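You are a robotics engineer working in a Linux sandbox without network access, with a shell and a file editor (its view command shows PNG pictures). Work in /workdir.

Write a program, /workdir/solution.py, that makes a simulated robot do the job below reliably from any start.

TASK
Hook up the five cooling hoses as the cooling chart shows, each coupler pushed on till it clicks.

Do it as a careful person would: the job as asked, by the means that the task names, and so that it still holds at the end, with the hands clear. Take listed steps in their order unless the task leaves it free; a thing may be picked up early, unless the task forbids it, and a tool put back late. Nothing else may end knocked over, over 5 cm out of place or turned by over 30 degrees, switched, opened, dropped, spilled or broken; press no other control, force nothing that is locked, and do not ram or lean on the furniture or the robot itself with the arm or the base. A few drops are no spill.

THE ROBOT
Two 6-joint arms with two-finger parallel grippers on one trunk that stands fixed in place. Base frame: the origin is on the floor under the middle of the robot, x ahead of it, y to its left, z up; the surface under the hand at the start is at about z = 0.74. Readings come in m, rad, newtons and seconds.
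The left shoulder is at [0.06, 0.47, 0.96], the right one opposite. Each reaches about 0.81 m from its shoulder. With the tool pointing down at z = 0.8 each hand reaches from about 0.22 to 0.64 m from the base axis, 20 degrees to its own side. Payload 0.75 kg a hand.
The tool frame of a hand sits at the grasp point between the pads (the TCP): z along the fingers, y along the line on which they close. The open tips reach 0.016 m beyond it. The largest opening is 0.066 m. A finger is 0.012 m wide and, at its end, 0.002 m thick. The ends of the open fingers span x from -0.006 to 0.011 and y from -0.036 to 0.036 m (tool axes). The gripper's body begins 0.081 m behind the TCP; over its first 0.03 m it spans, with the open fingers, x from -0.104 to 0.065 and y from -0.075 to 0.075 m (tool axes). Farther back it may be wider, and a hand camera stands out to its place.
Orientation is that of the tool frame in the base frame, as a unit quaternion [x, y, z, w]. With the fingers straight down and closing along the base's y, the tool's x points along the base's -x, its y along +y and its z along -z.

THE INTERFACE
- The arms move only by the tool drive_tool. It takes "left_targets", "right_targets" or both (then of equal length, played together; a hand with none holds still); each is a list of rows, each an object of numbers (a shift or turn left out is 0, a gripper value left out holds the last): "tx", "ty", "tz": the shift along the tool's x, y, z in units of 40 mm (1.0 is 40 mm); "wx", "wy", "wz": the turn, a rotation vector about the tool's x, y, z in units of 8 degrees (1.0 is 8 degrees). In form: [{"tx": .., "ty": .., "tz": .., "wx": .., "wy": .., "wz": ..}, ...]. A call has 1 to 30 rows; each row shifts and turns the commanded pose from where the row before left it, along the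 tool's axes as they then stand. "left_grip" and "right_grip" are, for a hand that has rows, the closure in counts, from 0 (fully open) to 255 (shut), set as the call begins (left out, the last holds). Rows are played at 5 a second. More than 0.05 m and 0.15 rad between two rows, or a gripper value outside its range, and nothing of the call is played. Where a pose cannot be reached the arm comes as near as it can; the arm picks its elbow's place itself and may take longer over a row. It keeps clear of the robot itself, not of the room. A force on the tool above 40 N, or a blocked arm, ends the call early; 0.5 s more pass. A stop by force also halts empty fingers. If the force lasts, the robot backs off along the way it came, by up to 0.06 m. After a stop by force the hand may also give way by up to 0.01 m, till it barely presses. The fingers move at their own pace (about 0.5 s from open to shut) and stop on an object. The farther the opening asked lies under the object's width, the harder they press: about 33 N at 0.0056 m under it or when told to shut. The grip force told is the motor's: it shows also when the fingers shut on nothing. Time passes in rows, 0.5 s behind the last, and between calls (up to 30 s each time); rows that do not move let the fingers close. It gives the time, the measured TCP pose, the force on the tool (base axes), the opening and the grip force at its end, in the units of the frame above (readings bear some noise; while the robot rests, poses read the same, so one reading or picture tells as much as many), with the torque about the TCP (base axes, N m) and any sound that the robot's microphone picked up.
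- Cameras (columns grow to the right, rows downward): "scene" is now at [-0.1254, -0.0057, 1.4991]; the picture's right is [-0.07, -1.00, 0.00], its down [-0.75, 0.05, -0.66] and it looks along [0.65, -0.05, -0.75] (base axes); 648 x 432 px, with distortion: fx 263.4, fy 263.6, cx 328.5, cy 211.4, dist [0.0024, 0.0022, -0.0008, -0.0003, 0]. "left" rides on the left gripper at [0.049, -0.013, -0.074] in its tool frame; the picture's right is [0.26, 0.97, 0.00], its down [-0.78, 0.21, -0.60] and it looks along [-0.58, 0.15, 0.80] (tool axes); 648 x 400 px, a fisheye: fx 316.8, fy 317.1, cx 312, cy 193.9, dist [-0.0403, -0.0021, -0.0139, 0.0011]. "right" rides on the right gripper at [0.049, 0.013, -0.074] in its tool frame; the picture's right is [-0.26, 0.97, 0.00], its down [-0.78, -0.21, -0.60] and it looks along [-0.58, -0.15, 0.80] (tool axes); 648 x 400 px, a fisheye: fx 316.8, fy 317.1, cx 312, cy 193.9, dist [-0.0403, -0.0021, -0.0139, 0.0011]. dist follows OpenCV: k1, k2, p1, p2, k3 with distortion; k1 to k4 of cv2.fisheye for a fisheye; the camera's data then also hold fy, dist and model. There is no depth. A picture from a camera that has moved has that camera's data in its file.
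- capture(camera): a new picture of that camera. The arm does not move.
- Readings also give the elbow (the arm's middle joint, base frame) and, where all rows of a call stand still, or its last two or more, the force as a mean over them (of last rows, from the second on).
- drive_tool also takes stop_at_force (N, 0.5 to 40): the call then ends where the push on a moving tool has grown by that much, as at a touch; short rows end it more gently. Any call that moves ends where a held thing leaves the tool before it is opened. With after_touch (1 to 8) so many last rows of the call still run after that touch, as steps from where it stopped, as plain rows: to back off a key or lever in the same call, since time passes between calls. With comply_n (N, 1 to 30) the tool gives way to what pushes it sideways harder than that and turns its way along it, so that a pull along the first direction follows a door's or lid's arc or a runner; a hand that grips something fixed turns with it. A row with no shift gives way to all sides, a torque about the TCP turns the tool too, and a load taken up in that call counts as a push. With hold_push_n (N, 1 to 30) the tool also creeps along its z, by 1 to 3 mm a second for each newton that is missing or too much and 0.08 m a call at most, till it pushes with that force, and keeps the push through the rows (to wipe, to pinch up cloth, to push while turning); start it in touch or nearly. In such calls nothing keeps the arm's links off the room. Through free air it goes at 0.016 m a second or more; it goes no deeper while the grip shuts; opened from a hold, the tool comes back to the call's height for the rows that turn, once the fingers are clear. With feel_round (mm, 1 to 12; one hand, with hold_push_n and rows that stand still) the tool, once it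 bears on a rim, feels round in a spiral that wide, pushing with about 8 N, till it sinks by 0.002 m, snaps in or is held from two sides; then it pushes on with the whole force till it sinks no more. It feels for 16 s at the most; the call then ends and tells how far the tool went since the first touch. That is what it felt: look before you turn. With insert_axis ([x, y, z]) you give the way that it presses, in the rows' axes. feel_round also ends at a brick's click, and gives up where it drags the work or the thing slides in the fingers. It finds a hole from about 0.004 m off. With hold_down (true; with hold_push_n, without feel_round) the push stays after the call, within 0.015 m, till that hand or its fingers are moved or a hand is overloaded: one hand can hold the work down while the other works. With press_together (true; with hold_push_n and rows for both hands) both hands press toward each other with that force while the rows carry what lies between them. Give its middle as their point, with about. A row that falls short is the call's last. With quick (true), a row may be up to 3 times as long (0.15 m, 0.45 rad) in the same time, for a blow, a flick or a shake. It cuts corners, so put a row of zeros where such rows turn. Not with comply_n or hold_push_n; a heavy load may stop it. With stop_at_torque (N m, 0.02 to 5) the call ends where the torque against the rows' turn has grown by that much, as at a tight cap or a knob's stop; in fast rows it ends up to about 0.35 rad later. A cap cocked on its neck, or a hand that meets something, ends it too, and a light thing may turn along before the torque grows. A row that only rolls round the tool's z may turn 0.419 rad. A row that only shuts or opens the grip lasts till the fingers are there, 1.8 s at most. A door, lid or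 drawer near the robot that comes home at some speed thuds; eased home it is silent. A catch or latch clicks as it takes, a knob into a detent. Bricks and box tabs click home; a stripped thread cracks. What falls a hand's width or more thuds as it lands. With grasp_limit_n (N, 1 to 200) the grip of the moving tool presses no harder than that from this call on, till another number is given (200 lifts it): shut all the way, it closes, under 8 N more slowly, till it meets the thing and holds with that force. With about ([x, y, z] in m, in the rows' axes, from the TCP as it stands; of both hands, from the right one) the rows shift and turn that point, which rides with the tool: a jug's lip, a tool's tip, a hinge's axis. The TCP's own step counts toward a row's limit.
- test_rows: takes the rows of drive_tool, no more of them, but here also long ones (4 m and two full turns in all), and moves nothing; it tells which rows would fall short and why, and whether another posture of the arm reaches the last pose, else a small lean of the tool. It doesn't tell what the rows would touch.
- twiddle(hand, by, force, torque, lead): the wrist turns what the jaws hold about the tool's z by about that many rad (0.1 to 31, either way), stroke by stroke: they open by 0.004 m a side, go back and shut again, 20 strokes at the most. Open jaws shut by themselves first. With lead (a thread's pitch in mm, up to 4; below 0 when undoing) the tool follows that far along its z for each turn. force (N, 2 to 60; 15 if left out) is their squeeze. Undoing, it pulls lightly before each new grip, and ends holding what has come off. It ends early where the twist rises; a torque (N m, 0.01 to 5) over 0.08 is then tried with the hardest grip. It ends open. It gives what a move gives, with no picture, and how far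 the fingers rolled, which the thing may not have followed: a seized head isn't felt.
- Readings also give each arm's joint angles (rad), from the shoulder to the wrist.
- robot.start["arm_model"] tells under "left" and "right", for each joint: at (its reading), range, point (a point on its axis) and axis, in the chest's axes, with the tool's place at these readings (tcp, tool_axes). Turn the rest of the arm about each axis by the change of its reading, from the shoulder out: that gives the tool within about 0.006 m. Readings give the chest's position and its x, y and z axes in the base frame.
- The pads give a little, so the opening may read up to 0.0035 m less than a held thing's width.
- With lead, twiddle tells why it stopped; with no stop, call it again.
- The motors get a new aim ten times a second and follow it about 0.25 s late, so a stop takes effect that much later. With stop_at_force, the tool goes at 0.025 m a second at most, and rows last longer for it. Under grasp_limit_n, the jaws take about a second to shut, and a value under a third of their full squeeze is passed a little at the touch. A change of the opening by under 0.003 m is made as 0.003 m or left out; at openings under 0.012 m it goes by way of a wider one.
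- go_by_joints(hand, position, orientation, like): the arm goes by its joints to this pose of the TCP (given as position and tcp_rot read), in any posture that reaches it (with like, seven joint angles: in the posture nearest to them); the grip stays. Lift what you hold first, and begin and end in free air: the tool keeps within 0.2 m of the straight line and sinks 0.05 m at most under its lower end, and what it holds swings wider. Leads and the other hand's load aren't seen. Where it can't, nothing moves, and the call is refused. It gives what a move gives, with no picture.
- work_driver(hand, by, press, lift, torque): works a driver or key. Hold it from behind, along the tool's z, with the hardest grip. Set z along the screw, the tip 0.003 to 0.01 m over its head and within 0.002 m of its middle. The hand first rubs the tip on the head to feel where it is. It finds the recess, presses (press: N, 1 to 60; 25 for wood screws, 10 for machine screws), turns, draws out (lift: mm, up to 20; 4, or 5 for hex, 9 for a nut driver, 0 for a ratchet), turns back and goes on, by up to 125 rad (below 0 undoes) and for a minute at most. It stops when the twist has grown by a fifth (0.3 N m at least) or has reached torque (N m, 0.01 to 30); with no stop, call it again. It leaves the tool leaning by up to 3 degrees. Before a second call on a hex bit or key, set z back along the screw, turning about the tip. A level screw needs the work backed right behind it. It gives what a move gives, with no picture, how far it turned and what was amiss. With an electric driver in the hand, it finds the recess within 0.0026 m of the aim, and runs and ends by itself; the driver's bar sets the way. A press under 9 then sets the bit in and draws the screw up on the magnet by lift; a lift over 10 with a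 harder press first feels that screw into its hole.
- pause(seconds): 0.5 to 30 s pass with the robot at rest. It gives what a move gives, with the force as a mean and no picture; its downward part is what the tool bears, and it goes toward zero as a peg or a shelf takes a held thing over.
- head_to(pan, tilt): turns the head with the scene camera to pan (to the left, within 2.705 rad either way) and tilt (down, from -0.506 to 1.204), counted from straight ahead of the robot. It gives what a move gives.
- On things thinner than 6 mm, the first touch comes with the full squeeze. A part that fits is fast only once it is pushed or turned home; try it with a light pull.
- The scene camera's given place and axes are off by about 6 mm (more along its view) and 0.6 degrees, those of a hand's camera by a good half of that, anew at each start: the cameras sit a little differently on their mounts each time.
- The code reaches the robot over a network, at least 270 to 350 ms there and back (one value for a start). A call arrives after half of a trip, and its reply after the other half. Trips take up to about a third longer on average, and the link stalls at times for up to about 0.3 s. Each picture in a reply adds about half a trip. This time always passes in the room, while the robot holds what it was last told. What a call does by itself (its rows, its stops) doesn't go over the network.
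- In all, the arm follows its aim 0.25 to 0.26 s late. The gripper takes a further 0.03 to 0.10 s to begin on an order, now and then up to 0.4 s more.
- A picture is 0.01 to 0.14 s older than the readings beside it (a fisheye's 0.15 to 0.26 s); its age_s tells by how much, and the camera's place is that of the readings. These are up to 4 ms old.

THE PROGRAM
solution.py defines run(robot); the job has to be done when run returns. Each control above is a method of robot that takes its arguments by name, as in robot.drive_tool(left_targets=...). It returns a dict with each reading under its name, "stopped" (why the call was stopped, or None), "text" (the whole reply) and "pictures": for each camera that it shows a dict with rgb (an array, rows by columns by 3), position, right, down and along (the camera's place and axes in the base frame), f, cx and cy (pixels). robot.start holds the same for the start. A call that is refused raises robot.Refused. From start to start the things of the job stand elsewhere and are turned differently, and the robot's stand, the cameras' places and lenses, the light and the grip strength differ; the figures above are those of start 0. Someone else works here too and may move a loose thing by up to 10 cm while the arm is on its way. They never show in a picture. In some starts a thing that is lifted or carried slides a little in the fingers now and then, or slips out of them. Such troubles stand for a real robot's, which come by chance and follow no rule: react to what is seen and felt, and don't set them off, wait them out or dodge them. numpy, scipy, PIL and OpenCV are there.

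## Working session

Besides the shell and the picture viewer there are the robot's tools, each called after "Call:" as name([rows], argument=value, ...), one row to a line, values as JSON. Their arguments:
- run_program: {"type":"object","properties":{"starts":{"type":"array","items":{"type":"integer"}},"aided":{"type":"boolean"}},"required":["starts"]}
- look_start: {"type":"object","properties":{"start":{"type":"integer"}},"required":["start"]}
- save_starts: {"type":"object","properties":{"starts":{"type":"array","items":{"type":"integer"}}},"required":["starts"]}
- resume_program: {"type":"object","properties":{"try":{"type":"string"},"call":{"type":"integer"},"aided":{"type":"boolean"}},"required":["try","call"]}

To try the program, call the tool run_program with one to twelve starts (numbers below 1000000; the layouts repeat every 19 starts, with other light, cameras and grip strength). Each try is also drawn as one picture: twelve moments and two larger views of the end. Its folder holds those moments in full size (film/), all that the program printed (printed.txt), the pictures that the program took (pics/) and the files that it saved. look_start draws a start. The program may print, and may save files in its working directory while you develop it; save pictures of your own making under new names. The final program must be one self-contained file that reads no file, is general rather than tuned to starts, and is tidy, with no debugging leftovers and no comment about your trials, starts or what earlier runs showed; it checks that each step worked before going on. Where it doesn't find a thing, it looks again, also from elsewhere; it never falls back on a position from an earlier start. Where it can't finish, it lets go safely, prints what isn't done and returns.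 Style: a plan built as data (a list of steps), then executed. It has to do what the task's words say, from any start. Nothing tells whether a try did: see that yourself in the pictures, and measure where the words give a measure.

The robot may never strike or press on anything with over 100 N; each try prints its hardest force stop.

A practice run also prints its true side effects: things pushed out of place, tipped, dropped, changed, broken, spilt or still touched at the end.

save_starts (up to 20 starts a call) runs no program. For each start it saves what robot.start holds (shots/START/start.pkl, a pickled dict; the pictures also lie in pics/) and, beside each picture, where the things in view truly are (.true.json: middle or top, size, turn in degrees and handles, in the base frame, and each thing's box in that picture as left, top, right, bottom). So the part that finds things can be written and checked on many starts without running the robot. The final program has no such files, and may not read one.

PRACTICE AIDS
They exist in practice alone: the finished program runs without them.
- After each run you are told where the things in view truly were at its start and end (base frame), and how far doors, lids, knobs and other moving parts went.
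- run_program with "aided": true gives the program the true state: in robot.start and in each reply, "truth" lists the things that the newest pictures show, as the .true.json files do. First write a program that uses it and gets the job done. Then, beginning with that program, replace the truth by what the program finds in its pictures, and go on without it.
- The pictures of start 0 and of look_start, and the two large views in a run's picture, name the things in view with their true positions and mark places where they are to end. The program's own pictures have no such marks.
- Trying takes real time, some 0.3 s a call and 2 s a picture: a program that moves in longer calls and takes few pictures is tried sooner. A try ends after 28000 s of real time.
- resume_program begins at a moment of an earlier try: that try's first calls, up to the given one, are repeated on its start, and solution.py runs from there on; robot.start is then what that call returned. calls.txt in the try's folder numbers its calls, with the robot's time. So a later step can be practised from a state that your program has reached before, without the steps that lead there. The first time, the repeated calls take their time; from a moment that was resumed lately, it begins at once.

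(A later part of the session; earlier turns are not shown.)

```bash
cd /workdir && cat src/g_hand.py
```

```text
# --------------------------------------------------------------------- hands

WIDE, AJAR, NARROW, SLIT, SHUT = 60, 120, 148, 170, 255     # openings of about 50, 35, 28, 22 and 0 mm
PADS = np.array([0.0045, 0, 0.011])     # where the pads take hold, in the tool frame
GRIP_AT = -0.0195                       # on the ferrule, so that the fingers can push on the hexagon's back
WAIST_TORQUE = 8.8                      # N m; the arm counts as blocked a little over this


class Trouble(Exception):
    """A step did not work."""


class Grasp:
    """A coupler in the fingers. Its pose is given in the tool's frame with the tool's pitch taken out."""

    def __init__(self, coupler, pitch):
        self.pitch = pitch
        place = leaning(pitch) @ PADS - frame(0, coupler.rise)[:, 0] * GRIP_AT
        self.coupler = Coupler(coupler.colour, place, 0.0, rise=coupler.rise)

    def tool(self, place, axes):
        """The tool pose that gives the coupler this place and these axes."""
        level = axes @ frame(self.coupler.yaw, self.coupler.rise).T
        return place - level @ self.coupler.place, level @ leaning(self.pitch)

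    def load(self, place, axes):
        """The coupler's place and axes at a tool pose."""
        level = axes @ leaning(self.pitch).T
        return place + level @ self.coupler.place, level @ self.coupler.axes


class Hand:
    """An arm with its gripper and camera.

    Poses are (place, axes) as the tool truly stands among the things; shift and twist lead from the
    readings to these. The soft joints are commanded past their goals by their sag and friction.
    """

    def __init__(self, robot, side):
        self.robot, self.side, self.arm = robot, side, Arm(robot.start, side)
        self.shift, self.twist = np.zeros(3), np.eye(3)
        self.way = np.zeros(6)          # the way that each joint went last
        self.trim = np.zeros(3)         # added to goals, against what the model of the joints leaves out
        self.closure, self.sounds, self.parked, self.grasp = 0, "", False, None
        self.read(robot.start)
        self.aim, self.goal = self.reading, self.q
        place, axes = self.reading
        camera = Camera(robot.start["pictures"][side])
        self.mount = camera.at(axes.T @ (camera.place - place), axes.T @ camera.axes)

    def read(self, reply):
        self.q = np.array(reply[self.side + "_joint angles"])[JOINTS] * self.arm.mirror
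        self.reading, self.gap = self.arm.pose(self.q), reply[self.side + "_finger_gap"]
        self.sounds += str(reply.get("heard") or "")

    @property
    def pose(self):
        return self.reading[0] + self.shift, self.twist @ self.reading[1]

    @property
    def load(self):
        return self.grasp.load(*self.pose)

    def as_read(self, pose):
        return pose[0] - self.shift, self.twist.T @ pose[1]

    def angles(self, pose):
        return self.arm.angles(*self.as_read((pose[0] + self.trim, pose[1])))

    def strain(self, poses):
        return self.arm.strain([self.as_read(pose) for pose in poses])

    def drive(self, commands):
        """Plays commanded joint angles as rows. Tells whether they ran to their end."""
        poses = [self.aim]
        for q in commands:
            poses += between(poses[-1], self.arm.pose(q), 0.045, 0.14)
        rows = [dict(zip(("tx", "ty", "tz", "wx", "wy", "wz"),
                         map(float, [*a[1].T @ (b[0] - a[0]) / 0.04, *turn_of(a[1].T @ b[1]) / np.radians(8)])))
                for a, b in zip(poses, poses[1:])]
        self.aim, self.parked = poses[-1], False
        for first in range(0, len(rows), 30):
            reply = self.robot.drive_tool(**{f"{self.side}_targets": rows[first:first + 30],
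                                             f"{self.side}_grip": self.closure})
            self.read(reply)
            if reply["stopped"]:
                self.aim, self.goal = self.arm.pose(self.q - self.arm.play(self.q)[0]), self.q
                return False
        return True

    def command(self, q):
        """The command that takes the joints on to these angles."""
        moved = np.abs(q - self.goal) > 0.001
        self.way, self.goal = np.where(moved, np.sign(q - self.goal), self.way), np.where(moved, q, self.goal)
        sag, friction = self.arm.play(q)
        return q - sag + self.way * friction

    def route(self, poses, step):
        """Joint angles that lead through the poses: the tool goes straight while its joints turn evenly."""
        goals, here, q = [], self.arm.pose(self.goal)[0], self.goal
        for pose in poses:
            there, goal = pose[0] + self.trim - self.shift, self.angles(pose)
            count = int(max(np.linalg.norm(there - here) / step, np.abs(goal - q).max() / (5 * step))) + 1
            goals += [self.arm.angles(here + (there - here) * t, self.arm.pose(q + (goal - q) * t)[1])
                      for t in np.arange(1, count + 1) / count]
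            here, q = there, goal
        return goals

    def move(self, *poses, step=0.025, learn=0.0):
        """Goes through the poses; the trim takes up the share learn of the miss at the last one."""
        ran = self.drive([self.command(q) for q in self.route(poses, step)])
        miss = poses[-1][0] - self.pose[0]
        if self.grasp and not (ran and self.holds()):
            raise Trouble("the coupler slipped or caught on something")
        if not ran or np.linalg.norm(miss) > 0.035:
            raise Trouble(f"the {self.side} hand was held up")
        self.trim = np.clip(self.trim + learn * miss, -0.015, 0.015)

    def press(self, pose, force):
        """Holds the tool at a pose and bears on the held coupler with a force.

        What the waist can't give of it comes from a push along the arm, whose side part the nipple takes.
        """
        q, (place, _) = self.angles(pose), self.load
        jacobian = self.arm.jacobian(q)
        lever = self.twist.T @ (place + 0.015 * self.load[1][:, 0] - self.pose[0])

        def torques(f):
            return jacobian.T @ np.r_[self.twist.T @ f, np.cross(lever, self.twist.T @ f)]

        waist = torques(force)[0]
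        beyond = waist - np.clip(waist, -WAIST_TORQUE, WAIST_TORQUE)
        sag, friction = self.arm.play(q)
        self.way, self.goal = np.sign(np.linalg.solve(jacobian, np.r_[force, 0, 0, 0])), q
        command = q - sag + self.way * friction + torques(force - Y * beyond / torques(Y)[0]) / STIFFNESS
        return self.drive(np.linspace(self.arm.angles(*self.aim), command, 4)[1:])

    def grip(self, closure):
        self.closure = closure
        self.drive([self.arm.angles(*self.aim)] * 2)

    def holds(self):
        """Whether the shut fingers stand on a ferrule."""
        return 0.0095 < self.gap < 0.0145

    def jump(self, place, axes):
        """Goes through free air to a pose as read."""
        q = self.arm.angles(place, axes)
        self.read(self.robot.go_by_joints(hand=self.side, position=place.tolist(),
                                          orientation=Rotation.from_matrix(axes).as_quat().tolist(),
                                          like=np.insert(q * self.arm.mirror, 2, 0.0).tolist()))
        self.aim, self.goal, self.trim, self.parked = (place, axes), self.q, np.zeros(3), False

    def park(self):
        """Rises and goes where it is out of the way of the other hand and of the scene camera."""
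        if self.parked:
            return
        home = np.array([0.3, 0.5 * SIDES[self.side], TABLE + 0.31]), leaning(0)
        place, axes = self.reading
        if place[2] < TABLE + 0.14:
            raised = self.arm.angles(np.r_[place[:2], TABLE + 0.18], axes)
            self.drive(np.linspace(self.q, np.r_[raised[:3], self.q[3:]], 6)[1:])
        try:
            self.jump(*home)
        except self.robot.Refused:
            self.drive(np.linspace(self.q, self.arm.angles(*home), 15)[1:])
        self.parked = True

    def look(self):
        view = View(self.robot.capture(camera=self.side)["pictures"][self.side])
        view.hide(self.mount, finger_parts(self.gap) + palm_parts(self.gap))
        place, axes = self.pose
        view.camera = view.camera.at(place + axes @ self.mount.place, axes @ self.mount.axes)
        return view

    def find_mount(self):
        """Finds where the camera truly sits, looking at the fingers against the table."""
        for side, height in ((0.42, 0.16), (0.47, 0.12), (0.3, 0.2)):
            self.jump(np.array([0.45, side * SIDES[self.side], TABLE + height]), leaning(0.17))
            self.grip(AJAR)
            view = View(self.robot.capture(camera=self.side)["pictures"][self.side])
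            mount, share = mount_of(view, self.mount, self.gap)
            if share > 0.6:
                self.mount = mount
                return
        raise Trouble(f"the {self.side} camera doesn't show its fingers")

    def sight(self, view, rig, spread=0.005, swing=0.025, least=0.5):
        """Corrects the pose by a view of the rig. Tells whether the rig was recognised."""
        found = fit_hand(view, rig, self.pose[0], spread, swing)
        if found.share() > least:
            self.shift, self.twist = self.shift + found.x[:3], turn(found.x[3:]) @ self.twist
        return found.share() > least

    def see_held(self, view):
        """Finds how the coupler sits in the fingers and hides it in the view. Tells whether it was found."""
        eye, tool, held = view.camera, leaning(self.grasp.pitch), self.grasp.coupler
        view.camera = eye.at(tool @ self.mount.place, tool @ self.mount.axes)
        found = fit_coupler(view, held, (0.003, 0.0006, 0.003, 0.02, 0.12), starts=((0, 0), (0, -0.15), (0, 0.15)))
        if found.score > 0.45:
            self.grasp.coupler = found
        if hose_colour(view, self.grasp.coupler) != held.colour:
            raise Trouble("the hose in the hand has another colour")
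        view.camera = eye
        place, axes = self.load
        view.hide(eye, [(place + corners @ axes.T, None) for corners, _ in coupler_parts(None)])
        return found.score > 0.45
```

```bash
cd /workdir && cat src/i_job.py
```

```text
# ----------------------------------------------------------------------- job

HEAD_POSES = ((0, 0.9), (0.2, 0.8), (-0.2, 0.8), (0, 1.05))
MOST_MOVES = 60
# Forces along a nipple, to its side and up (N): a rising push, then one that rocks a coupler which binds.
PUSHES = ([(force, 0, 0) for force in (0.1, 2, 4, 6, 9, 12, 15, 18, 20, 22)]
          + [(force, aside * size, up * size) for force, size in ((20, 4), (23, 7))
             for aside, up in ((0, -1), (0, 1), (0, 0), (1, 0), (-1, 0), (0, 0))] + [(25, 0, 0)])


class Job:
    def __init__(self, robot):
        self.robot = robot
        self.hands = [Hand(robot, side) for side in SIDES]
        self.rig = self.chart = self.eye = None
        self.failures = []      # (hand, the port or the coupler's place, pitch)

    # -------------------------------------------------------------- looking

    def scene(self):
        for hand in self.hands:
            hand.park()
        return View(self.robot.capture(camera="scene")["pictures"]["scene"])

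    def read_chart(self):
        for pan, tilt in HEAD_POSES:
            self.robot.head_to(pan=pan, tilt=tilt)
            view = self.scene()
            self.rig = find_rig(view)
            self.chart = self.rig and read_chart(view, self.rig)
            if self.chart:
                self.eye = align_scene(view, self.rig, np.zeros(3))
                return
        raise Trouble("the mould and its chart weren't found")

    def calibrate(self, hand):
        """Finds how far the hand truly is from where it is read."""
        hand.find_mount()
        hand.grip(WIDE)
        for across, back, up in ((0.14, 0.09, 0.05), (0.18, 0.12, 0.07), (0.1, 0.1, 0.04)):
            pose = self.rig.point([-back, across * SIDES[hand.side], PORT_HEIGHT + up]), self.rig.axes @ leaning(0.5)
            hand.move((pose[0] + 0.04 * Z, pose[1]), pose)
            if hand.sight(hand.look(), self.rig, 0.013, 0.05):
                return hand.park()
        raise Trouble(f"the {hand.side} camera doesn't show the mould")

    def todo(self):
        return [entry for entry in self.chart if not all(port in self.rig.taken for port in entry[1:])]

    def survey(self):
        view = self.scene()
        view.camera = view.camera.at(self.eye.place, self.eye.axes)
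        self.rig.hide_in(view)
        table = TableMap(view, (0.14, self.rig.place[1] - TABLE_SIDE), self.rig.place[:2] + [0.1, TABLE_SIDE])
        return Planner(self.rig, self.hands, table, find_hoses(table, view.camera, self.rig, self.chart), self.failures)

    # ------------------------------------------------------------- handling

    def pick(self, hand, coupler, pitch):
        """Homes in on a lying coupler with two looks, takes it by its ferrule and raises it."""
        self.failures.append((hand, coupler.place, pitch))
        far = grasp_poses(coupler, pitch)[0]
        hand.closure = AJAR
        hand.move((far[0] + 0.07 * Z, far[1]), far, step=0.035)
        view = hand.look()
        self.rig.hide_in(view)
        seen = TableMap(view, coupler.place - 0.08, coupler.place + 0.08).couplers([coupler.colour] * 3)
        fits = [fit_coupler(view, c, (0.01, 0.006, 0.006, 0.15, 0.1), (16, 12, 8, 5, 3, 3), ((0, 0), (-0.007, 0)))
                for c in seen + [coupler] if np.linalg.norm(c.place - coupler.place) < 0.03]
        fits = [c for c in fits if c.score > 0.5 and np.linalg.norm(c.place - coupler.place) < 0.03]
        if not fits:
            raise Trouble("the coupler isn't where it lay")
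        coupler = max(fits, key=lambda c: c.score - 10 * np.linalg.norm(c.place - coupler.place))
        hand.closure = NARROW
        hand.move(grasp_poses(coupler, pitch)[1], step=0.015, learn=0.5)
        coupler = fit_coupler(hand.look(), coupler, (0.003, 0.003, 0.003, 0.05, 0.08), (16, 12, 8, 5, 3, 3))
        if coupler.score < 0.45:
            raise Trouble("the coupler has moved")
        slanted = pitch + np.clip(coupler.rise, -0.15, 0.15)
        if hand.strain(grasp_poses(coupler, slanted)[1:]) < 2:
            pitch = slanted
        _, near, (place, axes) = grasp_poses(coupler, pitch)
        back = -frame(coupler.yaw)[:, 0]
        hand.closure = SLIT
        hand.move((place + 0.3 * (near[0] - place), axes), step=0.01, learn=0.7)
        for behind in (0, 0.003):
            hand.move((place + behind * back, axes), step=0.005)
            hand.grip(SHUT)
            if hand.gap < 0.016 or behind:
                break
            hand.grip(NARROW)
        if not hand.holds():
            raise Trouble("the fingers didn't close on the ferrule")
        hand.grasp = Grasp(coupler, pitch)
        out = place + back * (0.006 + 0.025 * ramp(self.rig.local(coupler.point(MOUTH))[0], -0.045, -0.02))
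        hand.move((out + 0.006 * Z, axes), (np.r_[out[:2], CARRY + 0.015], axes), step=0.012)
        self.failures.pop()

    def lift(self, hand, hose):
        """Raises the held end till the hose hangs clear of the others."""
        middle = np.mean([c.place for c in hose.loose] + [hose.path.mean(0)], axis=0)
        inward = unit((hand.arm.shoulder - middle) * [1, 1, 0])
        options = [hanging(hand, hand.grasp, middle + inward * d) for d in np.arange(0, 0.2, 0.025)]
        _, place, axes = min(enumerate(options), key=lambda option: option[1][0] + 0.3 * option[0])[1]
        hand.move(hand.grasp.tool(place + 0.07 * Z, axes), step=0.018)

    def let_down(self, hand, landing, end):
        """Sets the hanging end down on its spot and lays the hose out till the held end is at end."""
        _, place, axes = hanging(hand, hand.grasp, landing.place)
        hand.move(hand.grasp.tool(place + 0.07 * Z, axes), step=0.014)
        self.robot.pause(seconds=1)
        turning = turn_of(self.rig.axes @ axes.T)
        hand.move(*[hand.grasp.tool(place + (end - place) * [t, t ** 1.5, t] - X * 0.12 * t * (1 - t), turn(turning * t) @ axes)
                    for t in np.linspace(0, 1, 5)], step=0.015)

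    def put_down(self, hand, spot):
        hand.move(hand.grasp.tool(np.r_[spot.place[:2], CARRY], spot.axes), step=0.015, learn=0.7)
        hand.move(hand.grasp.tool(spot.place + 0.006 * Z, spot.axes), step=0.012)
        self.let_go(hand)

    def let_go(self, hand):
        hand.grasp = None
        hand.grip(NARROW)
        place, axes = hand.pose
        away = place + 0.02 * Z - 0.015 * axes[:, 2]
        hand.move((away, axes), (away + 0.04 * Z - 0.02 * axes[:, 2], axes), step=0.015)

    def plug(self, hand, port):
        """Lines the held coupler up with a nipple by sight and pushes it on; a miss is tried again a little aside."""
        rig, grasp = self.rig, hand.grasp
        far, near, _ = port_places(rig, port)
        self.failures.append((hand, port, grasp.pitch))

        def axes():
            strain, roll = port_roll(hand, grasp, rig, port)
            if strain == np.inf:
                raise Trouble("the coupler sits too askew in the fingers")
            return rig.axes @ frame(0, 0, roll)

        hand.move(grasp.tool(far, axes()), step=0.015, learn=0.5)
        view = hand.look()
        hand.see_held(view)
        hand.sight(view, rig)
        for aside, up in ((0, 0), (0, 0), (0, 2), (0, -2), (2, 0), (-2, 0)):
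            hand.move(grasp.tool(near, axes()), step=0.012, learn=0.5)
            view = hand.look()
            if hand.see_held(view) and hand.sight(view, rig, 0.003, 0.015):
                if self.push_on(hand, rig.port(port) + rig.axes @ [0, aside, up] / 1000, axes()):
                    rig.taken[port] = grasp.coupler.colour
                    self.failures.pop()
                    return self.let_go(hand)
        raise Trouble(f"the coupler doesn't go onto port {port}")

    def push_on(self, hand, root, axes):
        """Pushes the held coupler along a nipple till it clicks and tries it with a light pull. Tells if it holds."""
        way = axes[:, 0]

        def at(along):
            return hand.grasp.tool(root + way * along, axes)

        def depth():
            return (hand.load[0] - root) @ way

        for before in (0.015, 0.011, 0.007, 0.003):
            hand.move(at(TOUCH - before), step=0.004, learn=0.6)
        hand.move(at(TOUCH + 0.001), step=0.003)
        hand.sounds, most = "", np.inf
        for force, aside, up in PUSHES:
            force = min(force, most)
            free = hand.press(at(min(depth() + 0.002, SEATED + 0.012)), self.rig.axes @ [force, aside, up])
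            if "snap" in hand.sounds or (force >= 9 and depth() < TOUCH + 0.005) or (not free and most < np.inf):
                break
            most = most if free else force - 3
        hand.press(at(depth()), 0.4 * force * way * free)
        clicked = "snap" in hand.sounds
        for pull in (2, 5) if clicked else (2, 5, 8, 12):
            hand.press(at(depth() - 0.001), -pull * way)
            if depth() < TOUCH + 0.001:
                hand.move(at(TOUCH - 0.015), step=0.005)
                return False
        hand.press(at(depth()), 0 * way)
        return True

    def rescue(self, hand):
        """After trouble: lays down what the hand still holds, and takes the hand away."""
        try:
            if hand.grasp:
                hand.grip(SHUT)
                if hand.gap > 0.004:
                    place, axes = hand.load
                    place[0] = min(place[0], self.rig.place[0] - 0.09)
                    poses = [hand.grasp.tool(np.r_[place[:2], z], frame(heading(axes[:, 0])))
                             for z in (min(place[2], CARRY + 0.1), LYING + 0.012)]
                    hand.grasp = None
                    hand.move(*poses, step=0.012)
        except Trouble as trouble:
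            print(trouble)
        try:
            self.let_go(hand)
        except Trouble as trouble:
            print(trouble)

    def hook_up(self):
        """Looks and moves, over and over, till every port has its coupler."""
        shifts = 0
        for _ in range(MOST_MOVES):
            if not self.todo():
                return
            move = self.survey().next_move(self.chart, shifts)
            if move.hand is None:
                raise Trouble("no way was found to go on")
            try:
                for step, *arguments in move.steps:
                    getattr(self, step)(move.hand, *arguments)
                shifts += step == "put_down"
            except Trouble as trouble:
                print(trouble)
                self.rescue(move.hand)
        raise Trouble("too many moves went wrong")


def run(robot):
    job = Job(robot)
    job.read_chart()
    for hand in job.hands:
        job.calibrate(hand)
    try:
        job.hook_up()
    except Trouble as trouble:
        print("gave up:", trouble)
    job.scene()
    print("taken", "".join(sorted(job.rig.taken)))
```

```bash
cd /workdir && cat src/h_moves.py
```

```text
# ------------------------------------------------------------- choosing moves

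PITCHES = np.radians([20, 25, 15, 30, 10, 40, 0])    # at the first, the fingers bear flat on the hexagon
ROLLS = np.radians([0, 10, 20, 30])
TOUCH = NIPPLE_TIP - MOUTH      # where a coupler's middle is when its mouth reaches the nipple
CARRY = TABLE + 0.08            # a coupler at this height passes over those that are plugged in
DETOUR = 4.0                    # the cost of taking hold once more
SPARES = (-0.51, -0.45, -0.39, -0.29, -0.19, -0.12, -0.06, 0, 0.06, 0.12, 0.19, 0.29, 0.39, 0.45, 0.51)
TABLE_SIDE, STAND_FRONT, STAND_TOP = 0.64, 0.18, 0.84
GRIPPER = np.vstack([box([0, 0.01], [-0.015, 0, 0.015], [0.016]), box([-0.014, 0.016], [-0.028, 0, 0.028], [-0.02]),
                     box([-0.028, 0.029], [-0.04, 0, 0.04], [-0.05]), box([0.03, 0.072], [-0.04, 0.04], [-0.09, -0.056]),
                     box([-0.104, -0.02, 0.065], [-0.075, 0, 0.075], [-0.081])])


def grasp_poses(coupler, pitch):
    """The tool poses for a far look, a near look and the grasp."""
    level = frame(coupler.yaw)
    axes = level @ leaning(pitch)
    place = coupler.point(GRIP_AT) - axes @ PADS
    return [(place + level @ offset, axes) for offset in ([-0.03, 0, 0.06], [-0.01, 0, 0.028], [0, 0, 0])]


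def port_places(rig, port):
    """A coupler's places for a far look, for a near look and on the nipple."""
    far = np.r_[rig.port(port, TOUCH - 0.045)[:2], CARRY]
    return far, rig.port(port, TOUCH - 0.02) - 0.007 * Z, rig.port(port, SEATED)


def port_roll(hand, grasp, rig, port):
    """The least strain of plugging in at a port, and the roll about the nipple that gives it."""
    return min((hand.strain([grasp.tool(place, rig.axes @ frame(0, 0, roll)) for place in port_places(rig, port)])
                + 3 * roll ** 2, roll) for roll in -SIDES[hand.side] * ROLLS)


def hanging(hand, grasp, spot):
    """The least strain, and the held coupler's place and axes, to hang the hose's other end just over a spot."""
    yaw, options = 0.8 * heading(spot - hand.arm.shoulder), []
    for rise in np.radians([55, 68, 40]) - grasp.pitch:
        place = np.r_[spot[:2], TABLE + 0.39 + 0.052 * rise] + frame(yaw)[:, 0] * (0.098 - 0.045 * rise)
        strain = hand.strain([grasp.tool(place + up * Z, frame(yaw, rise)) for up in (0.07, -0.05)])
        options.append((strain + 0.1 * len(options), place, frame(yaw, rise)))
    return min(options, key=lambda option: option[0])


def bow(colour, a, b, reach):
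    """A hose that leaves two couplers straight and bends round between them."""
    t = np.linspace(0, 1, 50)[:, None]
    path = ((1 - t) ** 3 * a.point(TAIL) + 3 * t * (1 - t) ** 2 * a.point(-reach)
            + 3 * t * t * (1 - t) * b.point(-reach) + t ** 3 * b.point(TAIL))
    path[:, 2] = TABLE + 0.005 + (path[:, 2] - TABLE - 0.005) * np.abs(2 * t[:, 0] - 1)
    return Hose(colour, [a, b], path)


def hanging_end(put, side, width=0.105):
    """How the far end of a hose comes to lie when it is let down so far to one side of the end that is put down."""
    return Coupler(put.colour, put.place + frame(put.yaw) @ [-0.04, side * width, 0], put.yaw + side * 3 * width)


def span(entry):
    return PORTS[entry[1]] - PORTS[entry[2]]


def cramping(entry, other):
    """From 0 to 1, how little room the hose of another entry leaves between this entry's ports."""
    inside = [PORTS[port] for port in other[1:] if PORTS[entry[2]] < PORTS[port] < PORTS[entry[1]]]
    return ramp(np.diff(sorted(inside + [PORTS[port] for port in entry[1:]])).max(), 0.2, 0.1) if inside else 0.0


def touching(hose, other):
    return ramp(np.linalg.norm(hose.points()[:, None, :2] - other.points()[:, :2], axis=-1).min(), 0.04, 0.01)


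def crowding(coupler, points, slack=0.0):
    """How much things are in the fingers' way at a coupler; slack is how far off it may yet come to lie."""
    x, y, _ = ((points - coupler.point(GRIP_AT)) @ frame(coupler.yaw)).T
    height, front = points[:, 2] - TABLE, 0.045 if slack else 0.014
    room = np.max([np.abs(y) - 0.016 - 0.35 * height, x - front, -x - 0.014 - 0.8 * height], axis=0).min(initial=1)
    return 6 * ramp(room - 0.0045, 0.008 + slack, -0.008) ** 2


def least_costs(options, ends, carry, hinder, conflict):
    """For each way that the hoses can lie, the least cost of moving them all to ends, one at a time.

    Hose i can lie at the places options[i]. Taking it by its end e from place p to place d costs carry[e, p, d],
    and for each other hose at a place q, hinder[e, p, q] and conflict[d, q] more.
    """
    grid = np.ix_(*options)
    costs, before = np.where(sum(~ends[at] for at in grid), np.inf, 0).astype(np.float32), None
    while not np.array_equal(costs, before):
        before = costs
        for i, at in enumerate(grid):
            others = grid[:i] + grid[i + 1:]
            then = costs + sum(conflict[at, other] for other in others)
            for e in (0, 1):
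                onward = functools.reduce(np.minimum, (carry[e, at, d] + then.take([k], i) for k, d in enumerate(options[i])))
                costs = np.minimum(costs, onward + sum(hinder[e, at, other] for other in others))
    return costs


@dataclass
class Move:
    """What one hand does with one coupler, as a list of (step, arguments)."""
    cost: float = np.inf
    hand: Hand = None
    steps: tuple = ()


def cheapest(moves):
    return min(moves, key=lambda move: move.cost, default=Move())


class Planner:
    """Chooses the next move for the hoses as they lie.

    A hose is lifted by one end till it hangs free, and let down in front of its ports with that end going onto
    the first one; then its other end is plugged in. Loose hoses that it would cover are first laid aside, and
    one that is out of the right hand's reach is laid where that hand gets at it.
    """

    def __init__(self, rig, hands, table, hoses, failures):
        self.rig, self.hands, self.table, self.hoses, self.failures = rig, hands, table, hoses, failures
        self.ways = list(itertools.product(hands, PITCHES))
        self.plugs = {(*way, port): self.plugging(*way, port) for way in self.ways for port in PORTS}

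    def lying(self, back, across, yaw=0.0):
        return Coupler(BRASS, self.rig.point([-back, across, LYING - TABLE]), self.rig.yaw + yaw)

    def obstacles(self, hoses):
        seated = [self.rig.port(port, along) for port in self.rig.taken for along in (-0.05, -0.04, -0.03, -0.02)]
        return np.vstack([np.zeros((0, 3))] + [hose.points() for hose in hoses] + seated)

    def reach(self, hand, coupler, pitch):
        """The cost of having the fingers at a lying coupler; infinite if the gripper would meet the rig or the stand."""
        poses = grasp_poses(coupler, pitch)
        points = np.vstack([place + GRIPPER @ axes.T for place, axes in poses])
        x, y, z = self.rig.local(points).T
        on_rig = (np.abs(y) < 0.315) & (((x > -0.026) & (z > 0.03) & (z < 0.06)) | ((x > -0.006) & (z < 0.1)))
        on_stand = (points[:, 0] < STAND_FRONT + 0.015) & (points[:, 2] < STAND_TOP + 0.015)
        return np.inf if (on_rig | on_stand).any() else hand.strain(poses) + 2 * (pitch - PITCHES[0]) ** 2

    def picking(self, hand, hose, coupler, pitch):
        """The cost of taking a coupler as it lies, leaving other hoses out of account."""
        own = np.vstack([hose.path_from(coupler)[10:]] + [c.place for c in hose.loose if c is not coupler])
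        failed = [(who, how) for who, place, how in self.failures
                  if not isinstance(place, str) and np.linalg.norm(place[:2] - coupler.place[:2]) < 0.015]
        return self.reach(hand, coupler, pitch) + crowding(coupler, own) + len(failed) + 2 * failed.count((hand, pitch))

    def plugging(self, hand, pitch, port):
        lever, off_flat = abs(self.rig.port(port)[1] - hand.arm.shoulder[1]), abs(np.degrees(pitch - PITCHES[0]))
        if lever > 0.53 or off_flat > 11:
            return np.inf
        failed = sum(who is hand and isinstance(what, str) and what == port for who, what, _ in self.failures)
        strain = port_roll(hand, Grasp(self.lying(0, 0), pitch), self.rig, port)[0]
        return strain + 6 * ramp(lever, 0.44, 0.52) ** 2 + 0.025 * off_flat ** 2 + 1.5 * failed

    def onward(self, spot, port):
        """The cost of taking a coupler from a spot where it is yet to be laid to a port."""
        return min((self.plugs[hand, pitch, port] + self.reach(hand, spot, pitch) for hand in self.hands
                    for pitch in PITCHES[:3] if self.plugs[hand, pitch, port] < np.inf), default=np.inf)

    def finish(self, hose, port):
        """Takes the free end of a hose that is plugged in to its port, or to where another grasp can."""
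        coupler, root = hose.loose[0], self.rig.port(hose.ports[0], SEATED)
        others = self.obstacles(other for other in self.hoses if other is not hose)
        picks = [(self.picking(hand, hose, coupler, pitch), hand, pitch) for hand, pitch in self.ways]
        moves = [Move(cost + self.plugs[hand, pitch, port], hand, (("pick", coupler, pitch), ("plug", port)))
                 for cost, hand, pitch in picks if hose.doubt < 0.2]
        if cheapest(moves).cost < DETOUR:
            return cheapest(moves)
        for back, aside, yaw in itertools.product((0.1, 0.14, 0.18), np.arange(-0.1, 0.11, 0.025), (-0.4, 0, 0.4)):
            spot = self.lying(back, PORTS[port] + aside, yaw)
            if 0.07 < np.linalg.norm(spot.place - root) < 0.3 and np.linalg.norm(spot.place - coupler.place) > 0.02:
                then = DETOUR + crowding(spot, others, 0.008) + self.onward(spot, port) + abs(aside)
                moves += [Move(cost + then + self.reach(hand, spot, pitch), hand, (("pick", coupler, pitch), ("put_down", spot)))
                          for cost, hand, pitch in picks if cost + then < np.inf]
        return cheapest(moves)

    def taking(self, hose, side, fixed):
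        """For each hand and pitch, the cost and steps of lifting a hose by the end from which it bends to this side."""
        coupler = hose.end(side)
        cost = crowding(coupler, fixed, self.slack(hose)) + 2 * DETOUR * (hose.opens(coupler) != side)
        return [(cost + self.picking(hand, hose, coupler, pitch), (("pick", coupler, pitch), ("lift", hose)))
                for hand, pitch in self.ways]

    def laying(self, hose, side, fixed):
        """Likewise, of making a lifted hose lie as this one does."""
        x, y, _ = self.rig.local(hose.end(side).place)
        put = self.lying(-x - 0.02, y + side * 0.007)
        free = hanging_end(put, side)
        cost = crowding(put, fixed, 0.008) + 4 * max(abs(y) - 0.45, 0)
        return [(cost + self.reach(hand, put, pitch) + hanging(hand, Grasp(put, pitch), free.place)[0],
                 (("let_down", free, np.r_[put.place[:2], CARRY]), ("put_down", put))) for hand, pitch in self.ways]

    def starting(self, entry, side, fixed):
        """Likewise, of letting a lifted hose down before an entry's ports and plugging the held end in."""
        first, second = entry[1:][::-side]
        spots, options = [], []
        for back, width in itertools.product((0.07, 0.095), np.arange(0.08, min(span(entry) + 0.035, 0.21), 0.02)):
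            spot = hanging_end(self.lying(back, PORTS[first]), side, width)
            spots.append((crowding(spot, fixed, 0.02) + min(self.onward(spot, second), DETOUR + 1) + 2 * abs(width - 0.12), spot))
        for hand, pitch in self.ways:
            plug = self.plugs[hand, pitch, first]
            cost, spot = min([(plug + cost + hanging(hand, Grasp(spot, pitch), spot.place)[0], spot)
                              for cost, spot in spots if plug < np.inf], key=lambda way: way[0], default=(np.inf, None))
            options.append((cost, (("let_down", spot, port_places(self.rig, first)[0]), ("plug", first))))
        return options

    def slack(self, hose):
        return 0.0 if hose in self.hoses else 0.015

    def spare(self, across):
        """A hose as it would lie if laid aside there."""
        back = np.clip(self.rig.place[0] - 0.41, 0.09, 0.145)
        return bow(BRASS, *[self.lying(back, across + side * 0.052, side * 0.2) for side in (1, -1)], 0.25)

    def connected(self, entry):
        """The hose of a chart entry as it will hang."""
        ends = [Coupler(entry[0], self.rig.port(port, SEATED), self.rig.yaw) for port in entry[1:]]
        return bow(entry[0], *ends, 0.28 - 0.25 * span(entry))

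    def buried(self, hose, other):
        """From 0 to 1, how surely a loose hose lies under another one if both are there."""
        if other in self.hoses:
            return lies_under(self.table, hose, other) if hose in self.hoses else 0.0
        return touching(hose, other) * (1.0 if hose in self.hoses else 0.5)

    def covering(self, entry, hose):
        """From 0 to 1, how far a hose reaches into the U that a chart entry's hose will form."""
        x, y, _ = self.rig.local(hose.points()).T
        half = span(entry) / 2
        bend = SEATED + TAIL - (HOSE_LENGTH - np.pi * half) / 2
        clear = np.hypot(np.maximum(bend - x, 0), y - PORTS[entry[2]] - half).min() - half
        return ramp(clear - 2 * self.slack(hose), 0.02, -0.015)

    def begin(self, entries, detour):
        """The first move of the cheapest way to hook up these entries, if laying a hose aside costs detour."""
        loose = []
        for hose in sorted(self.hoses, key=lambda hose: -len(hose.loose)):
            if not hose.ports and sum(h.colour == hose.colour for h in loose) < sum(e[0] == hose.colour for e in entries):
                loose.append(hose)
        if not loose:
            return Move()
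        fixed = self.obstacles(hose for hose in self.hoses if hose not in loose)
        spares = [self.spare(across) for across in SPARES]
        places = loose + spares + [self.connected(entry) for entry in entries]
        first_spare, first_end = len(loose), len(loose + spares)
        never = [(np.inf, ())] * len(self.ways)
        leave = [[self.taking(hose, side, fixed) for hose in loose + spares] + [never] * len(entries) for side in (-1, 1)]
        arrive = [[never] * len(loose) + [self.laying(hose, side, fixed) for hose in spares]
                  + [self.starting(entry, side, fixed) for entry in entries] for side in (-1, 1)]
        leaving, arriving = (np.array([[[cost for cost, _ in ways] for ways in row] for row in table], np.float32)
                             for table in (leave, arrive))
        carry = leaving[:, :, None] + arriving[:, None]
        carry[:, :, first_spare:first_end] += detour

        hinder = np.array([[[crowding(hose.end(side), other.points(), self.slack(hose)) for other in places]
                            for hose in places] for side in (-1, 1)], np.float32)
        conflict = hinder.mean(0)
        for (p, hose), (q, other) in itertools.permutations(enumerate(loose + spares), 2):
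            hinder[:, p, q] += 5 * self.buried(hose, other)
            conflict[p, q] += 1.5 * touching(hose, other)
        for p, entry in enumerate(entries, first_end):
            conflict[p] = ([3 * DETOUR * self.covering(entry, hose) for hose in loose + spares]
                           + [4.5 * cramping(entry, other) for other in entries])
        np.fill_diagonal(conflict, np.inf)

        options = [[i] + [p for p in range(first_spare, len(places)) if places[p].colour in (BRASS, hose.colour)]
                   for i, hose in enumerate(loose)]
        costs = least_costs(options, np.arange(len(places)) >= first_end, carry.min(-1), hinder, conflict)
        moves = [Move()]
        for i, e in itertools.product(range(len(loose)), (0, 1)):
            others = np.delete(np.arange(len(loose)), i)
            for k, p in enumerate(options[i]):
                w, then = carry[e, i, p].argmin(), costs[tuple(k * (j == i) for j in range(len(loose)))]
                moves.append(Move(carry[e, i, p, w] + hinder[e, i, others].sum() + conflict[p, others].sum() + then,
                                  self.ways[w][0], leave[e][i][w][1] + arrive[e][p][w][1]))
        return cheapest(moves)

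    def next_move(self, chart, shifts):
        """The best move toward hooking up the chart; the more hoses have been laid aside, the less another is liked."""
        for hose in self.hoses:
            for _, a, b in chart:
                if hose.loose and hose.ports in ([a], [b]):
                    move = self.finish(hose, b if hose.ports == [a] else a)
                    if move.cost < np.inf:
                        return move
        entries = [entry for entry in chart if not set(entry[1:]) & set(self.rig.taken)]
        return self.begin(entries, DETOUR + max(shifts - 5, 0))
```

```bash
cd /workdir && cat src/f_scene.py src/z_debug.py
```

```text
# -------------------------------------------------------------- the whole scene

def find_rig(view):
    """The rig in a scene view, from its blue and its red block; None if they aren't there."""
    table = TableMap(view, (0.35, -0.6), (0.8, 0.6), TABLE + PORT_HEIGHT)
    blue, red = (cv2.blur(table.maps[..., k], (45, 25)) for k in (BLUE, RED))
    half = round(0.25 / CELL)
    blue, red = (cv2.dilate(m, np.ones((15, 1))) * 0.7 + m * 0.3 for m in (blue, red))
    both = blue[:, 2 * half:] * red[:, :-2 * half]
    if both.max() < 0.1:
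        return None
    i, j = np.argwhere(both > 0.9 * both.max()).mean(0)
    place = np.r_[table.low + np.array([i, j + half]) * CELL - [0.02, 0], TABLE]
    rig, eye = Rig(place, 0.0), view.camera

    def camera_of(x):
        return Rig(place + [*x[:2], 0], x[2]).seen_by(eye.at(eye.place + Z * x[3], eye.axes))

    best = max((fit(view, camera_of, lambda e: rig.outline(e, 0.003), [d, 0, yaw, 0], np.zeros(4),
                    known(0.03, 0.03, 0.1, 0.01), (8, 6, 4, 3, 2, 2))
                for d in (-0.015, 0, 0.015) for yaw in (-0.06, 0, 0.06)), key=Fit.share)
    return Rig(place + [*best.x[:2], 0], best.x[2]) if best.share() > 0.25 else None


def align_scene(view, rig, shift):
    """The scene camera, corrected so that it shows the rig where the hands found it; shift is a first guess."""
    eye = view.camera

    def corrected(x):
        return eye.at(eye.place + x[:3], turn(x[3:]) @ eye.axes)

    best = fit(view, lambda x: rig.seen_by(corrected(x)), lambda e: rig.outline(e, 0.003), [*shift, 0, 0, 0],
               np.zeros(6), known(0.01, 0.01, 0.01, 0.008, 0.008, 0.008), (6, 4, 3, 2, 2))
    return corrected(best.x)


def pairings(items, singles=False):
    """All ways to split items into pairs; a single is paired with None."""
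    if not items:
        yield []
        return
    for other in [None] * singles + items[1:]:
        for rest in pairings([i for i in items[1:] if i != other], singles):
            yield [(items[0], other)] + rest


def read_chart(view, rig):
    """The chart's hoses as (colour, left port, right port); None if it can't be read.

    The chart leans behind the mould. It shows the ports in their true order and spacing between a blue
    and a red box, and each hose as a U below them.
    """
    ys, zs = np.meshgrid(np.arange(0.45, -0.45, -CELL), np.arange(0.36, -0.02, -CELL))
    pixels = view.camera.pixel(rig.point(np.stack([0.25 + 0.4 * zs, ys, zs], -1)))
    rgb = sample(view.rgb, pixels)
    centres = []
    for colour in (BLUE, RED):
        ink = cv2.morphologyEx(sample(view.channels[..., colour], pixels), cv2.MORPH_CLOSE, np.ones((15, 15)))
        ink = cv2.blur(cv2.morphologyEx(ink, cv2.MORPH_OPEN, np.ones((13, 13))), (5, 5)) * (zs > 0.08)
        if ink.max() < 0.2:
            return None
        _, _, stats, middles = cv2.connectedComponentsWithStats(np.uint8(ink > 0.5 * ink.max()))
        centres.append(middles[1 + stats[1:, cv2.CC_STAT_AREA].argmax()])
    across = (centres[1] - centres[0]) / 10
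    light = blur(rgb.min(2), 0.8)
    ink = 1 - light / np.maximum(cv2.morphologyEx(light, cv2.MORPH_CLOSE, np.ones((9, 9))), 0.01)
    t = np.linspace(0.1, np.pi - 0.1, 40)
    u, v = np.sign(np.cos(t)) * np.abs(np.cos(t)) ** 0.85, np.sin(t) ** 0.85
    readings = []
    for shear, grow in itertools.product((-0.1, -0.05, 0, 0.05, 0.1), (-0.015, 0, 0.015)):
        down, arcs = np.array([shear, 1]) * np.linalg.norm(across), {}
        for a, b in itertools.combinations(PORTS, 2):
            depth = 1.3 + np.arange(0.6, 4.2, 0.06)[:, None] * v
            side = -10 * (PORTS[a] + PORTS[b] + (PORTS[a] - PORTS[b]) * u) * (1 + grow * depth)
            curves = np.mean(centres, 0) + side[..., None] * across + depth[..., None] * down
            inked = np.sort(sample(ink, curves), axis=1)[:, :20].mean(1)
            arcs[a, b] = inked.max(), curves[inked.argmax()]
        readings += [([arcs[pair] for pair in pairs], pairs) for pairs in pairings(list(PORTS))]
    arcs, pairs = max(readings, key=lambda reading: sum(inked for inked, _ in reading[0]))
    if min(inked for inked, _ in arcs) < 0.1:
        return None
    paper = np.percentile(sample(rgb, arcs[0][1][None] + 0.4 * down)[0], 80, axis=0)
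    hoses = []
    for (_, curve), (a, b) in zip(arcs, pairs):
        r, g, bl = np.median(1 - sample(rgb, curve[None])[0] / paper, axis=0)
        hoses.append((BLUE if bl < 0.77 * r else RED if r < 0.65 * bl else BLACK, a, b))
    return hoses


@dataclass(eq=False)
class Hose:
    colour: int
    ends: list          # each a loose Coupler, the name of the port that it is on, or None if it isn't seen
    path: np.ndarray    # from the first end to the second
    doubt: float = 0.0  # near 0 if no other way of pairing the ends comes into question

    @property
    def ports(self):
        return [end for end in self.ends if isinstance(end, str)]

    @property
    def loose(self):
        return [end for end in self.ends if isinstance(end, Coupler)]

    def path_from(self, end):
        return self.path if end is self.ends[0] else self.path[::-1]

    def opens(self, end):
        """1 if the hose's bend lies to the left of this end as it points ahead, else -1."""
        return -1 if wrap(np.diff(heading(np.diff(self.path_from(end), axis=0)))).sum() > 0 else 1

    def end(self, side):
        """The loose end from which the hose bends to this side, if there is one, else another."""
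        return max(self.loose, key=lambda coupler: side * self.opens(coupler))

    def points(self):
        """Points that cover the hose and its loose couplers."""
        return np.vstack([self.path] + [c.place + box([-0.014, -0.004, 0.006, 0.016], [-0.005, 0.005], [0])
                                        @ frame(c.yaw).T for c in self.loose])


def in_space(path, camera, plugged):
    """A path on the map as points in space. A hose droops from each end that is plugged in."""
    run = np.linspace(0, HOSE_LENGTH, len(path))
    from_port = np.minimum(run if plugged[0] else np.inf, run[::-1] if plugged[1] else np.full(len(run), np.inf))
    heights = 0.005 + (PORT_HEIGHT - 0.005) * np.cos(np.pi / 2 * np.minimum(from_port / 0.22, 1)) ** 2
    return camera.on_level(camera.pixel(np.c_[path, np.full(len(path), LYING)]), TABLE + heights[:, None])


def find_hoses(table, camera, rig, chart):
    """The chart's hoses on a map, each with its ends."""
    def tail(end):
        if isinstance(end, Coupler):
            return end.point(TAIL), end.yaw + np.pi
        a, b = camera.on_level(camera.pixel([rig.port(end, SEATED + TAIL - d) for d in (0, 0.01)]), LYING)
        return a, heading(b - a)

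    def hose(colour, ends, path, doubt):
        return Hose(colour, ends, in_space(path, camera, [isinstance(end, str) for end in ends]), doubt)

    hoses, halves = [], []
    for colour, a, b in chart:
        if a in rig.taken and b in rig.taken:
            path = table.trace(colour, *tail(a), [tail(b)])[0][1]
            hoses.append(hose(colour, [a, b], path, 0.0))
        else:
            halves += [port for port in (a, b) if port in rig.taken]
    loose = table.couplers([colour for colour, *ports in chart for port in ports if port not in rig.taken])
    for colour in COLOURS.values():
        ends = [port for port in halves if rig.taken[port] == colour] + [c for c in loose if c.colour == colour]
        tails = [tail(end) for end in ends]
        traces = [table.trace(colour, *start, tails) for start in tails]

        def link(i, j):
            if j is None:
                return traces[i][-1][0] + 6, traces[i][-1][1]
            there, back = traces[i][j], traces[j][i]
            return there if there[0] <= back[0] else (back[0], back[1][::-1])

        options = sorted((sum(link(*pair)[0] for pair in pairs), n, pairs)
                         for n, pairs in enumerate(pairings(list(range(len(ends))), True)))
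        least, _, pairs = options[0]
        for i, j in pairs:
            rivals = [cost for cost, _, other in options
                      if any(b is not None and (a, b) != (i, j) and {a, b} & {i, j} for a, b in other)]
            doubt = np.exp((least - min(rivals, default=np.inf)) / 2)
            hoses.append(hose(colour, [ends[i], None if j is None else ends[j]], link(i, j)[1], doubt))
    return hoses


def lies_under(table, hose, other):
    """How surely, from 0 to 1, a hose lies under another one."""
    apart = np.linalg.norm(hose.path[:, None, :2] - other.points()[:, :2], axis=-1).min(1)
    if apart.min() > 0.008:
        return 0.0
    if hose.colour == other.colour:
        return 0.3

    def hidden(a, b):
        points = np.linspace(a.path[:-1], a.path[1:], 4, endpoint=False).reshape(-1, 3)
        near = np.linalg.norm(points[:, None, :2] - b.points()[:, :2], axis=-1).min(1) < 0.007
        own, theirs = (table.at(table.maps[..., h.colour], points[near]) for h in (a, b))
        return np.maximum(theirs - own, 0).sum() + 0.2

    under, over = hidden(hose, other), hidden(other, hose)
    return under / (under + over)


# ---- development only
import pickle, os, traceback, time
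np.set_printoptions(suppress=True, linewidth=200, precision=4)
_D = dict(n=0, t=0.0, log=[], pics=0, truth=None, calls=0)
def _say(*a):
    with open("dbg.txt", "a") as f: print(f"[{_D['calls']} {_D['t']:.0f}s p{_D['pics']}]", *a, file=f)
def _mm(v): return (np.asarray(v) * 1000).round(1).tolist()
def _dg(v): return np.degrees(v).round(1).tolist()
def _c(c): return c if not isinstance(c, Coupler) else f"{'?brk'[c.colour]}{_mm(c.place)} yaw{_dg(c.yaw)} rise{_dg(c.rise)} roll{_dg(c.roll)} s{c.score:.2f}"
class _Robot:
    def __init__(s, r): s.r = r; s.start = r.start; s.Refused = r.Refused
    def __getattr__(s, name):
        def call(**kw):
            r = getattr(s.r, name)(**kw); _D["calls"] += 1
            _D["t"] = r.get("time_s", _D["t"]); _D["last"] = r
            if name == "capture": _D["pics"] += 1
            if r.get("truth"): _D["truth"] = r["truth"]
            if r.get("stopped"): _say("STOPPED", r["stopped"])
            if r.get("heard"): _say("HEARD", r["heard"])
            return r
        return call
def _wrap(owner, name, after=None, before=None):
    f = owner[name] if isinstance(owner, dict) else getattr(owner, name)
    def g(*a, **k):
        if before: before(*a, **k)
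        try: r = f(*a, **k)
        except Trouble as e:
            _say("TROUBLE in", name, e); raise
        if after: after(r, *a, **k)
        return r
    owner.__setitem__(name, g) if isinstance(owner, dict) else setattr(owner, name, g)
def _overlay(view, camera, ol, name):
    im = cv2.resize(np.asarray(view.camera.picture["rgb"])[..., ::-1].copy(), None, fx=2, fy=2, interpolation=cv2.INTER_CUBIC)
    px, n = normals(camera, ol[0], ol[1]); off, st, cl = view.edges(px, n, ol[2], 2.5)
    for p, o, s, c in zip(px, off, st, cl):
        if np.abs(p).max() < 2000: cv2.circle(im, tuple(np.round(((p + .5) * 2 - .5) * 8).astype(int).tolist()), 10, (255, 255, 0) if not c else (0, 255, 0) if s > .5 and abs(o) < 1.2 else (255, 0, 255), -1, cv2.LINE_AA, 3)
    cv2.imwrite(f"d{_D['pics']:03d}_{name}.jpg", im)
def _keep(name, view, **k):
    pic = dict(view.camera.picture); pic["rgb"] = cv2.imencode(".png", np.asarray(pic["rgb"]))[1]
    with open("keep.pkl", "ab") as f: pickle.dump(dict(name=name, n=_D["pics"], pic=pic, eye=(view.camera.place, view.camera.axes), clear=np.packbits(view.clear > 0), truth=_D["last"].get("truth"), **k), f)
def _fc(r, view, guess, *a, **k):
    eye = view.camera; cam = eye.at(r.axes.T @ (eye.place - r.place), r.axes.T @ eye.axes)
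    _overlay(view, cam, outline(sorted(coupler_parts(r.colour), key=lambda p: abs(p[0][:, 0].mean() - cam.place[0])), cam.place, -cam.place, .012), "c")
    _keep("coupler", view, guess=vars(guess), found=vars(r)); _say("  fit", _c(r))
def _fh(r, view, rig, place, *a):
    eye = view.camera; T = turn(r.x[3:]); cam = rig.seen_by(eye.at(place + r.x[:3] + T @ (eye.place - place), T @ eye.axes))
    _overlay(view, cam, rig.outline(cam.place), "r"); _keep("rig", view, rig=(rig.place, rig.yaw, dict(rig.taken)), place=place, x=r.x)
    _say("  rig", _mm(r.x[:3]), _dg(r.x[3:]), round(r.share(), 2))
def _drawplan(P, hoses, sc=1.2):
    m = np.clip(P.maps[..., [1, 0, 2]] + P.maps[..., [0]] * [0, 0, 1] + P.maps[..., [3]] * .6 + ~P.clear[..., None] * .15, 0, 1)
    im = cv2.resize((m[::-1, ::-1] * 255).astype(np.uint8), None, fx=sc, fy=sc); H, W = P.clear.shape
    f = lambda p: np.round((np.array([W, H]) - .5 - ((np.asarray(p)[..., :2] - P.low) / CELL)[..., ::-1]) * sc - .5).astype(np.int32)
    for h in hoses:
        if h.path is not None: cv2.polylines(im, [f(h.path)], False, (0, 255, 0), 1)
        for e in h.ends:
            if isinstance(e, Coupler): cv2.arrowedLine(im, tuple(f(e.point(TAIL)).tolist()), tuple(f(e.point(.03)).tolist()), (255, 0, 255), 1)
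    return im
def _e(e): return e if not isinstance(e, Coupler) else (*(e.place[:2] * 1000).round().astype(int).tolist(), int(np.degrees(e.yaw)))
def _hs(hoses): return " ".join(f"{'?brk'[h.colour]}{[_e(e) for e in h.ends]}{'' if h.doubt < .01 else round(float(h.doubt), 2)}".replace(" ", "") for h in hoses)
def _planner(r, p, rig, hands, table, hoses, *a):
    cv2.imwrite(f"d{_D['pics']:03d}_plan.jpg", _drawplan(table, hoses))
    _say("survey", _hs(hoses))
def _ms(m): return f"{m.cost:.1f} {m.hand and m.hand.side} " + " ".join(f"{s[0]}:{','.join(str(round(np.degrees(a)) if isinstance(a, float) else _e(a)) for a in s[1:] if isinstance(a, (Coupler, str, float)))}".replace(" ", "") for s in m.steps)
def _hide(rig, view):
    if not view.camera.fisheye: _keep("scene", view, rig=(rig.place, rig.yaw, dict(rig.taken)), hands=[(h.shift, h.twist) for h in _D["job"].hands])
def _miss(h, pose): return _mm(h.pose[0] - pose[0]), _dg(turn_of(h.pose[1] @ pose[1].T))
_G = globals()
_wrap(_G, "fit_coupler", _fc); _wrap(_G, "fit_hand", _fh)
_wrap(_G, "mount_of", lambda r, v, n, g: _say("mount", _mm(r[0].place - n.place), round(r[1], 2)))
_wrap(Rig, "hide_in", before=_hide)
_wrap(Planner, "__init__", _planner)
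_wrap(Planner, "next_move", lambda r, p, e, n: _say("MOVE", n, _ms(r)))
_wrap(Job, "read_chart", lambda r, j: (_D.update(job=j), _say("rig", j.rig.place, _dg(j.rig.yaw), j.chart)))
_wrap(Job, "pick", lambda r, j, h, *a: _say("picked gap", h.gap))
for _n in ("lift", "let_down", "put_down", "rescue"): _wrap(Job, _n, before=lambda *a, _n=_n: _say("  " + _n))
_wrap(Job, "plug", before=lambda j, h, p: _say("PLUG", p, h.side, np.round(port_roll(h, h.grasp, j.rig, p), 2), "lever", round(abs(j.rig.port(p)[1] - h.arm.shoulder[1]), 3)))
_wrap(Job, "push_on", lambda r, *a: _say("pushed", r), lambda j, h, root, *a: _D.update(root=root, rig=j.rig))
_wrap(Hand, "move", lambda r, h, *p, **k: _say("    move", *_miss(h, p[-1]), h.gap, _mm(h.trim)))
_wrap(Hand, "grip", lambda r, h, c: _say("    grip", c, h.gap))
_wrap(Hand, "press", lambda r, h, p, f: _say("    press", round(f[0]), _mm((h.load[0] - _D["root"]) @ _D["rig"].axes), _miss(h, p)[1], _D["last"][h.side + "_wrist_force"], h.gap, f[1:].round()))
_run = run
def run(robot):
    t = time.process_time()
    try: _run(_Robot(robot))
    except Exception:
        _say(traceback.format_exc()); print(traceback.format_exc()[-600:])
    _say("end, cpu", round(time.process_time() - t))
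```

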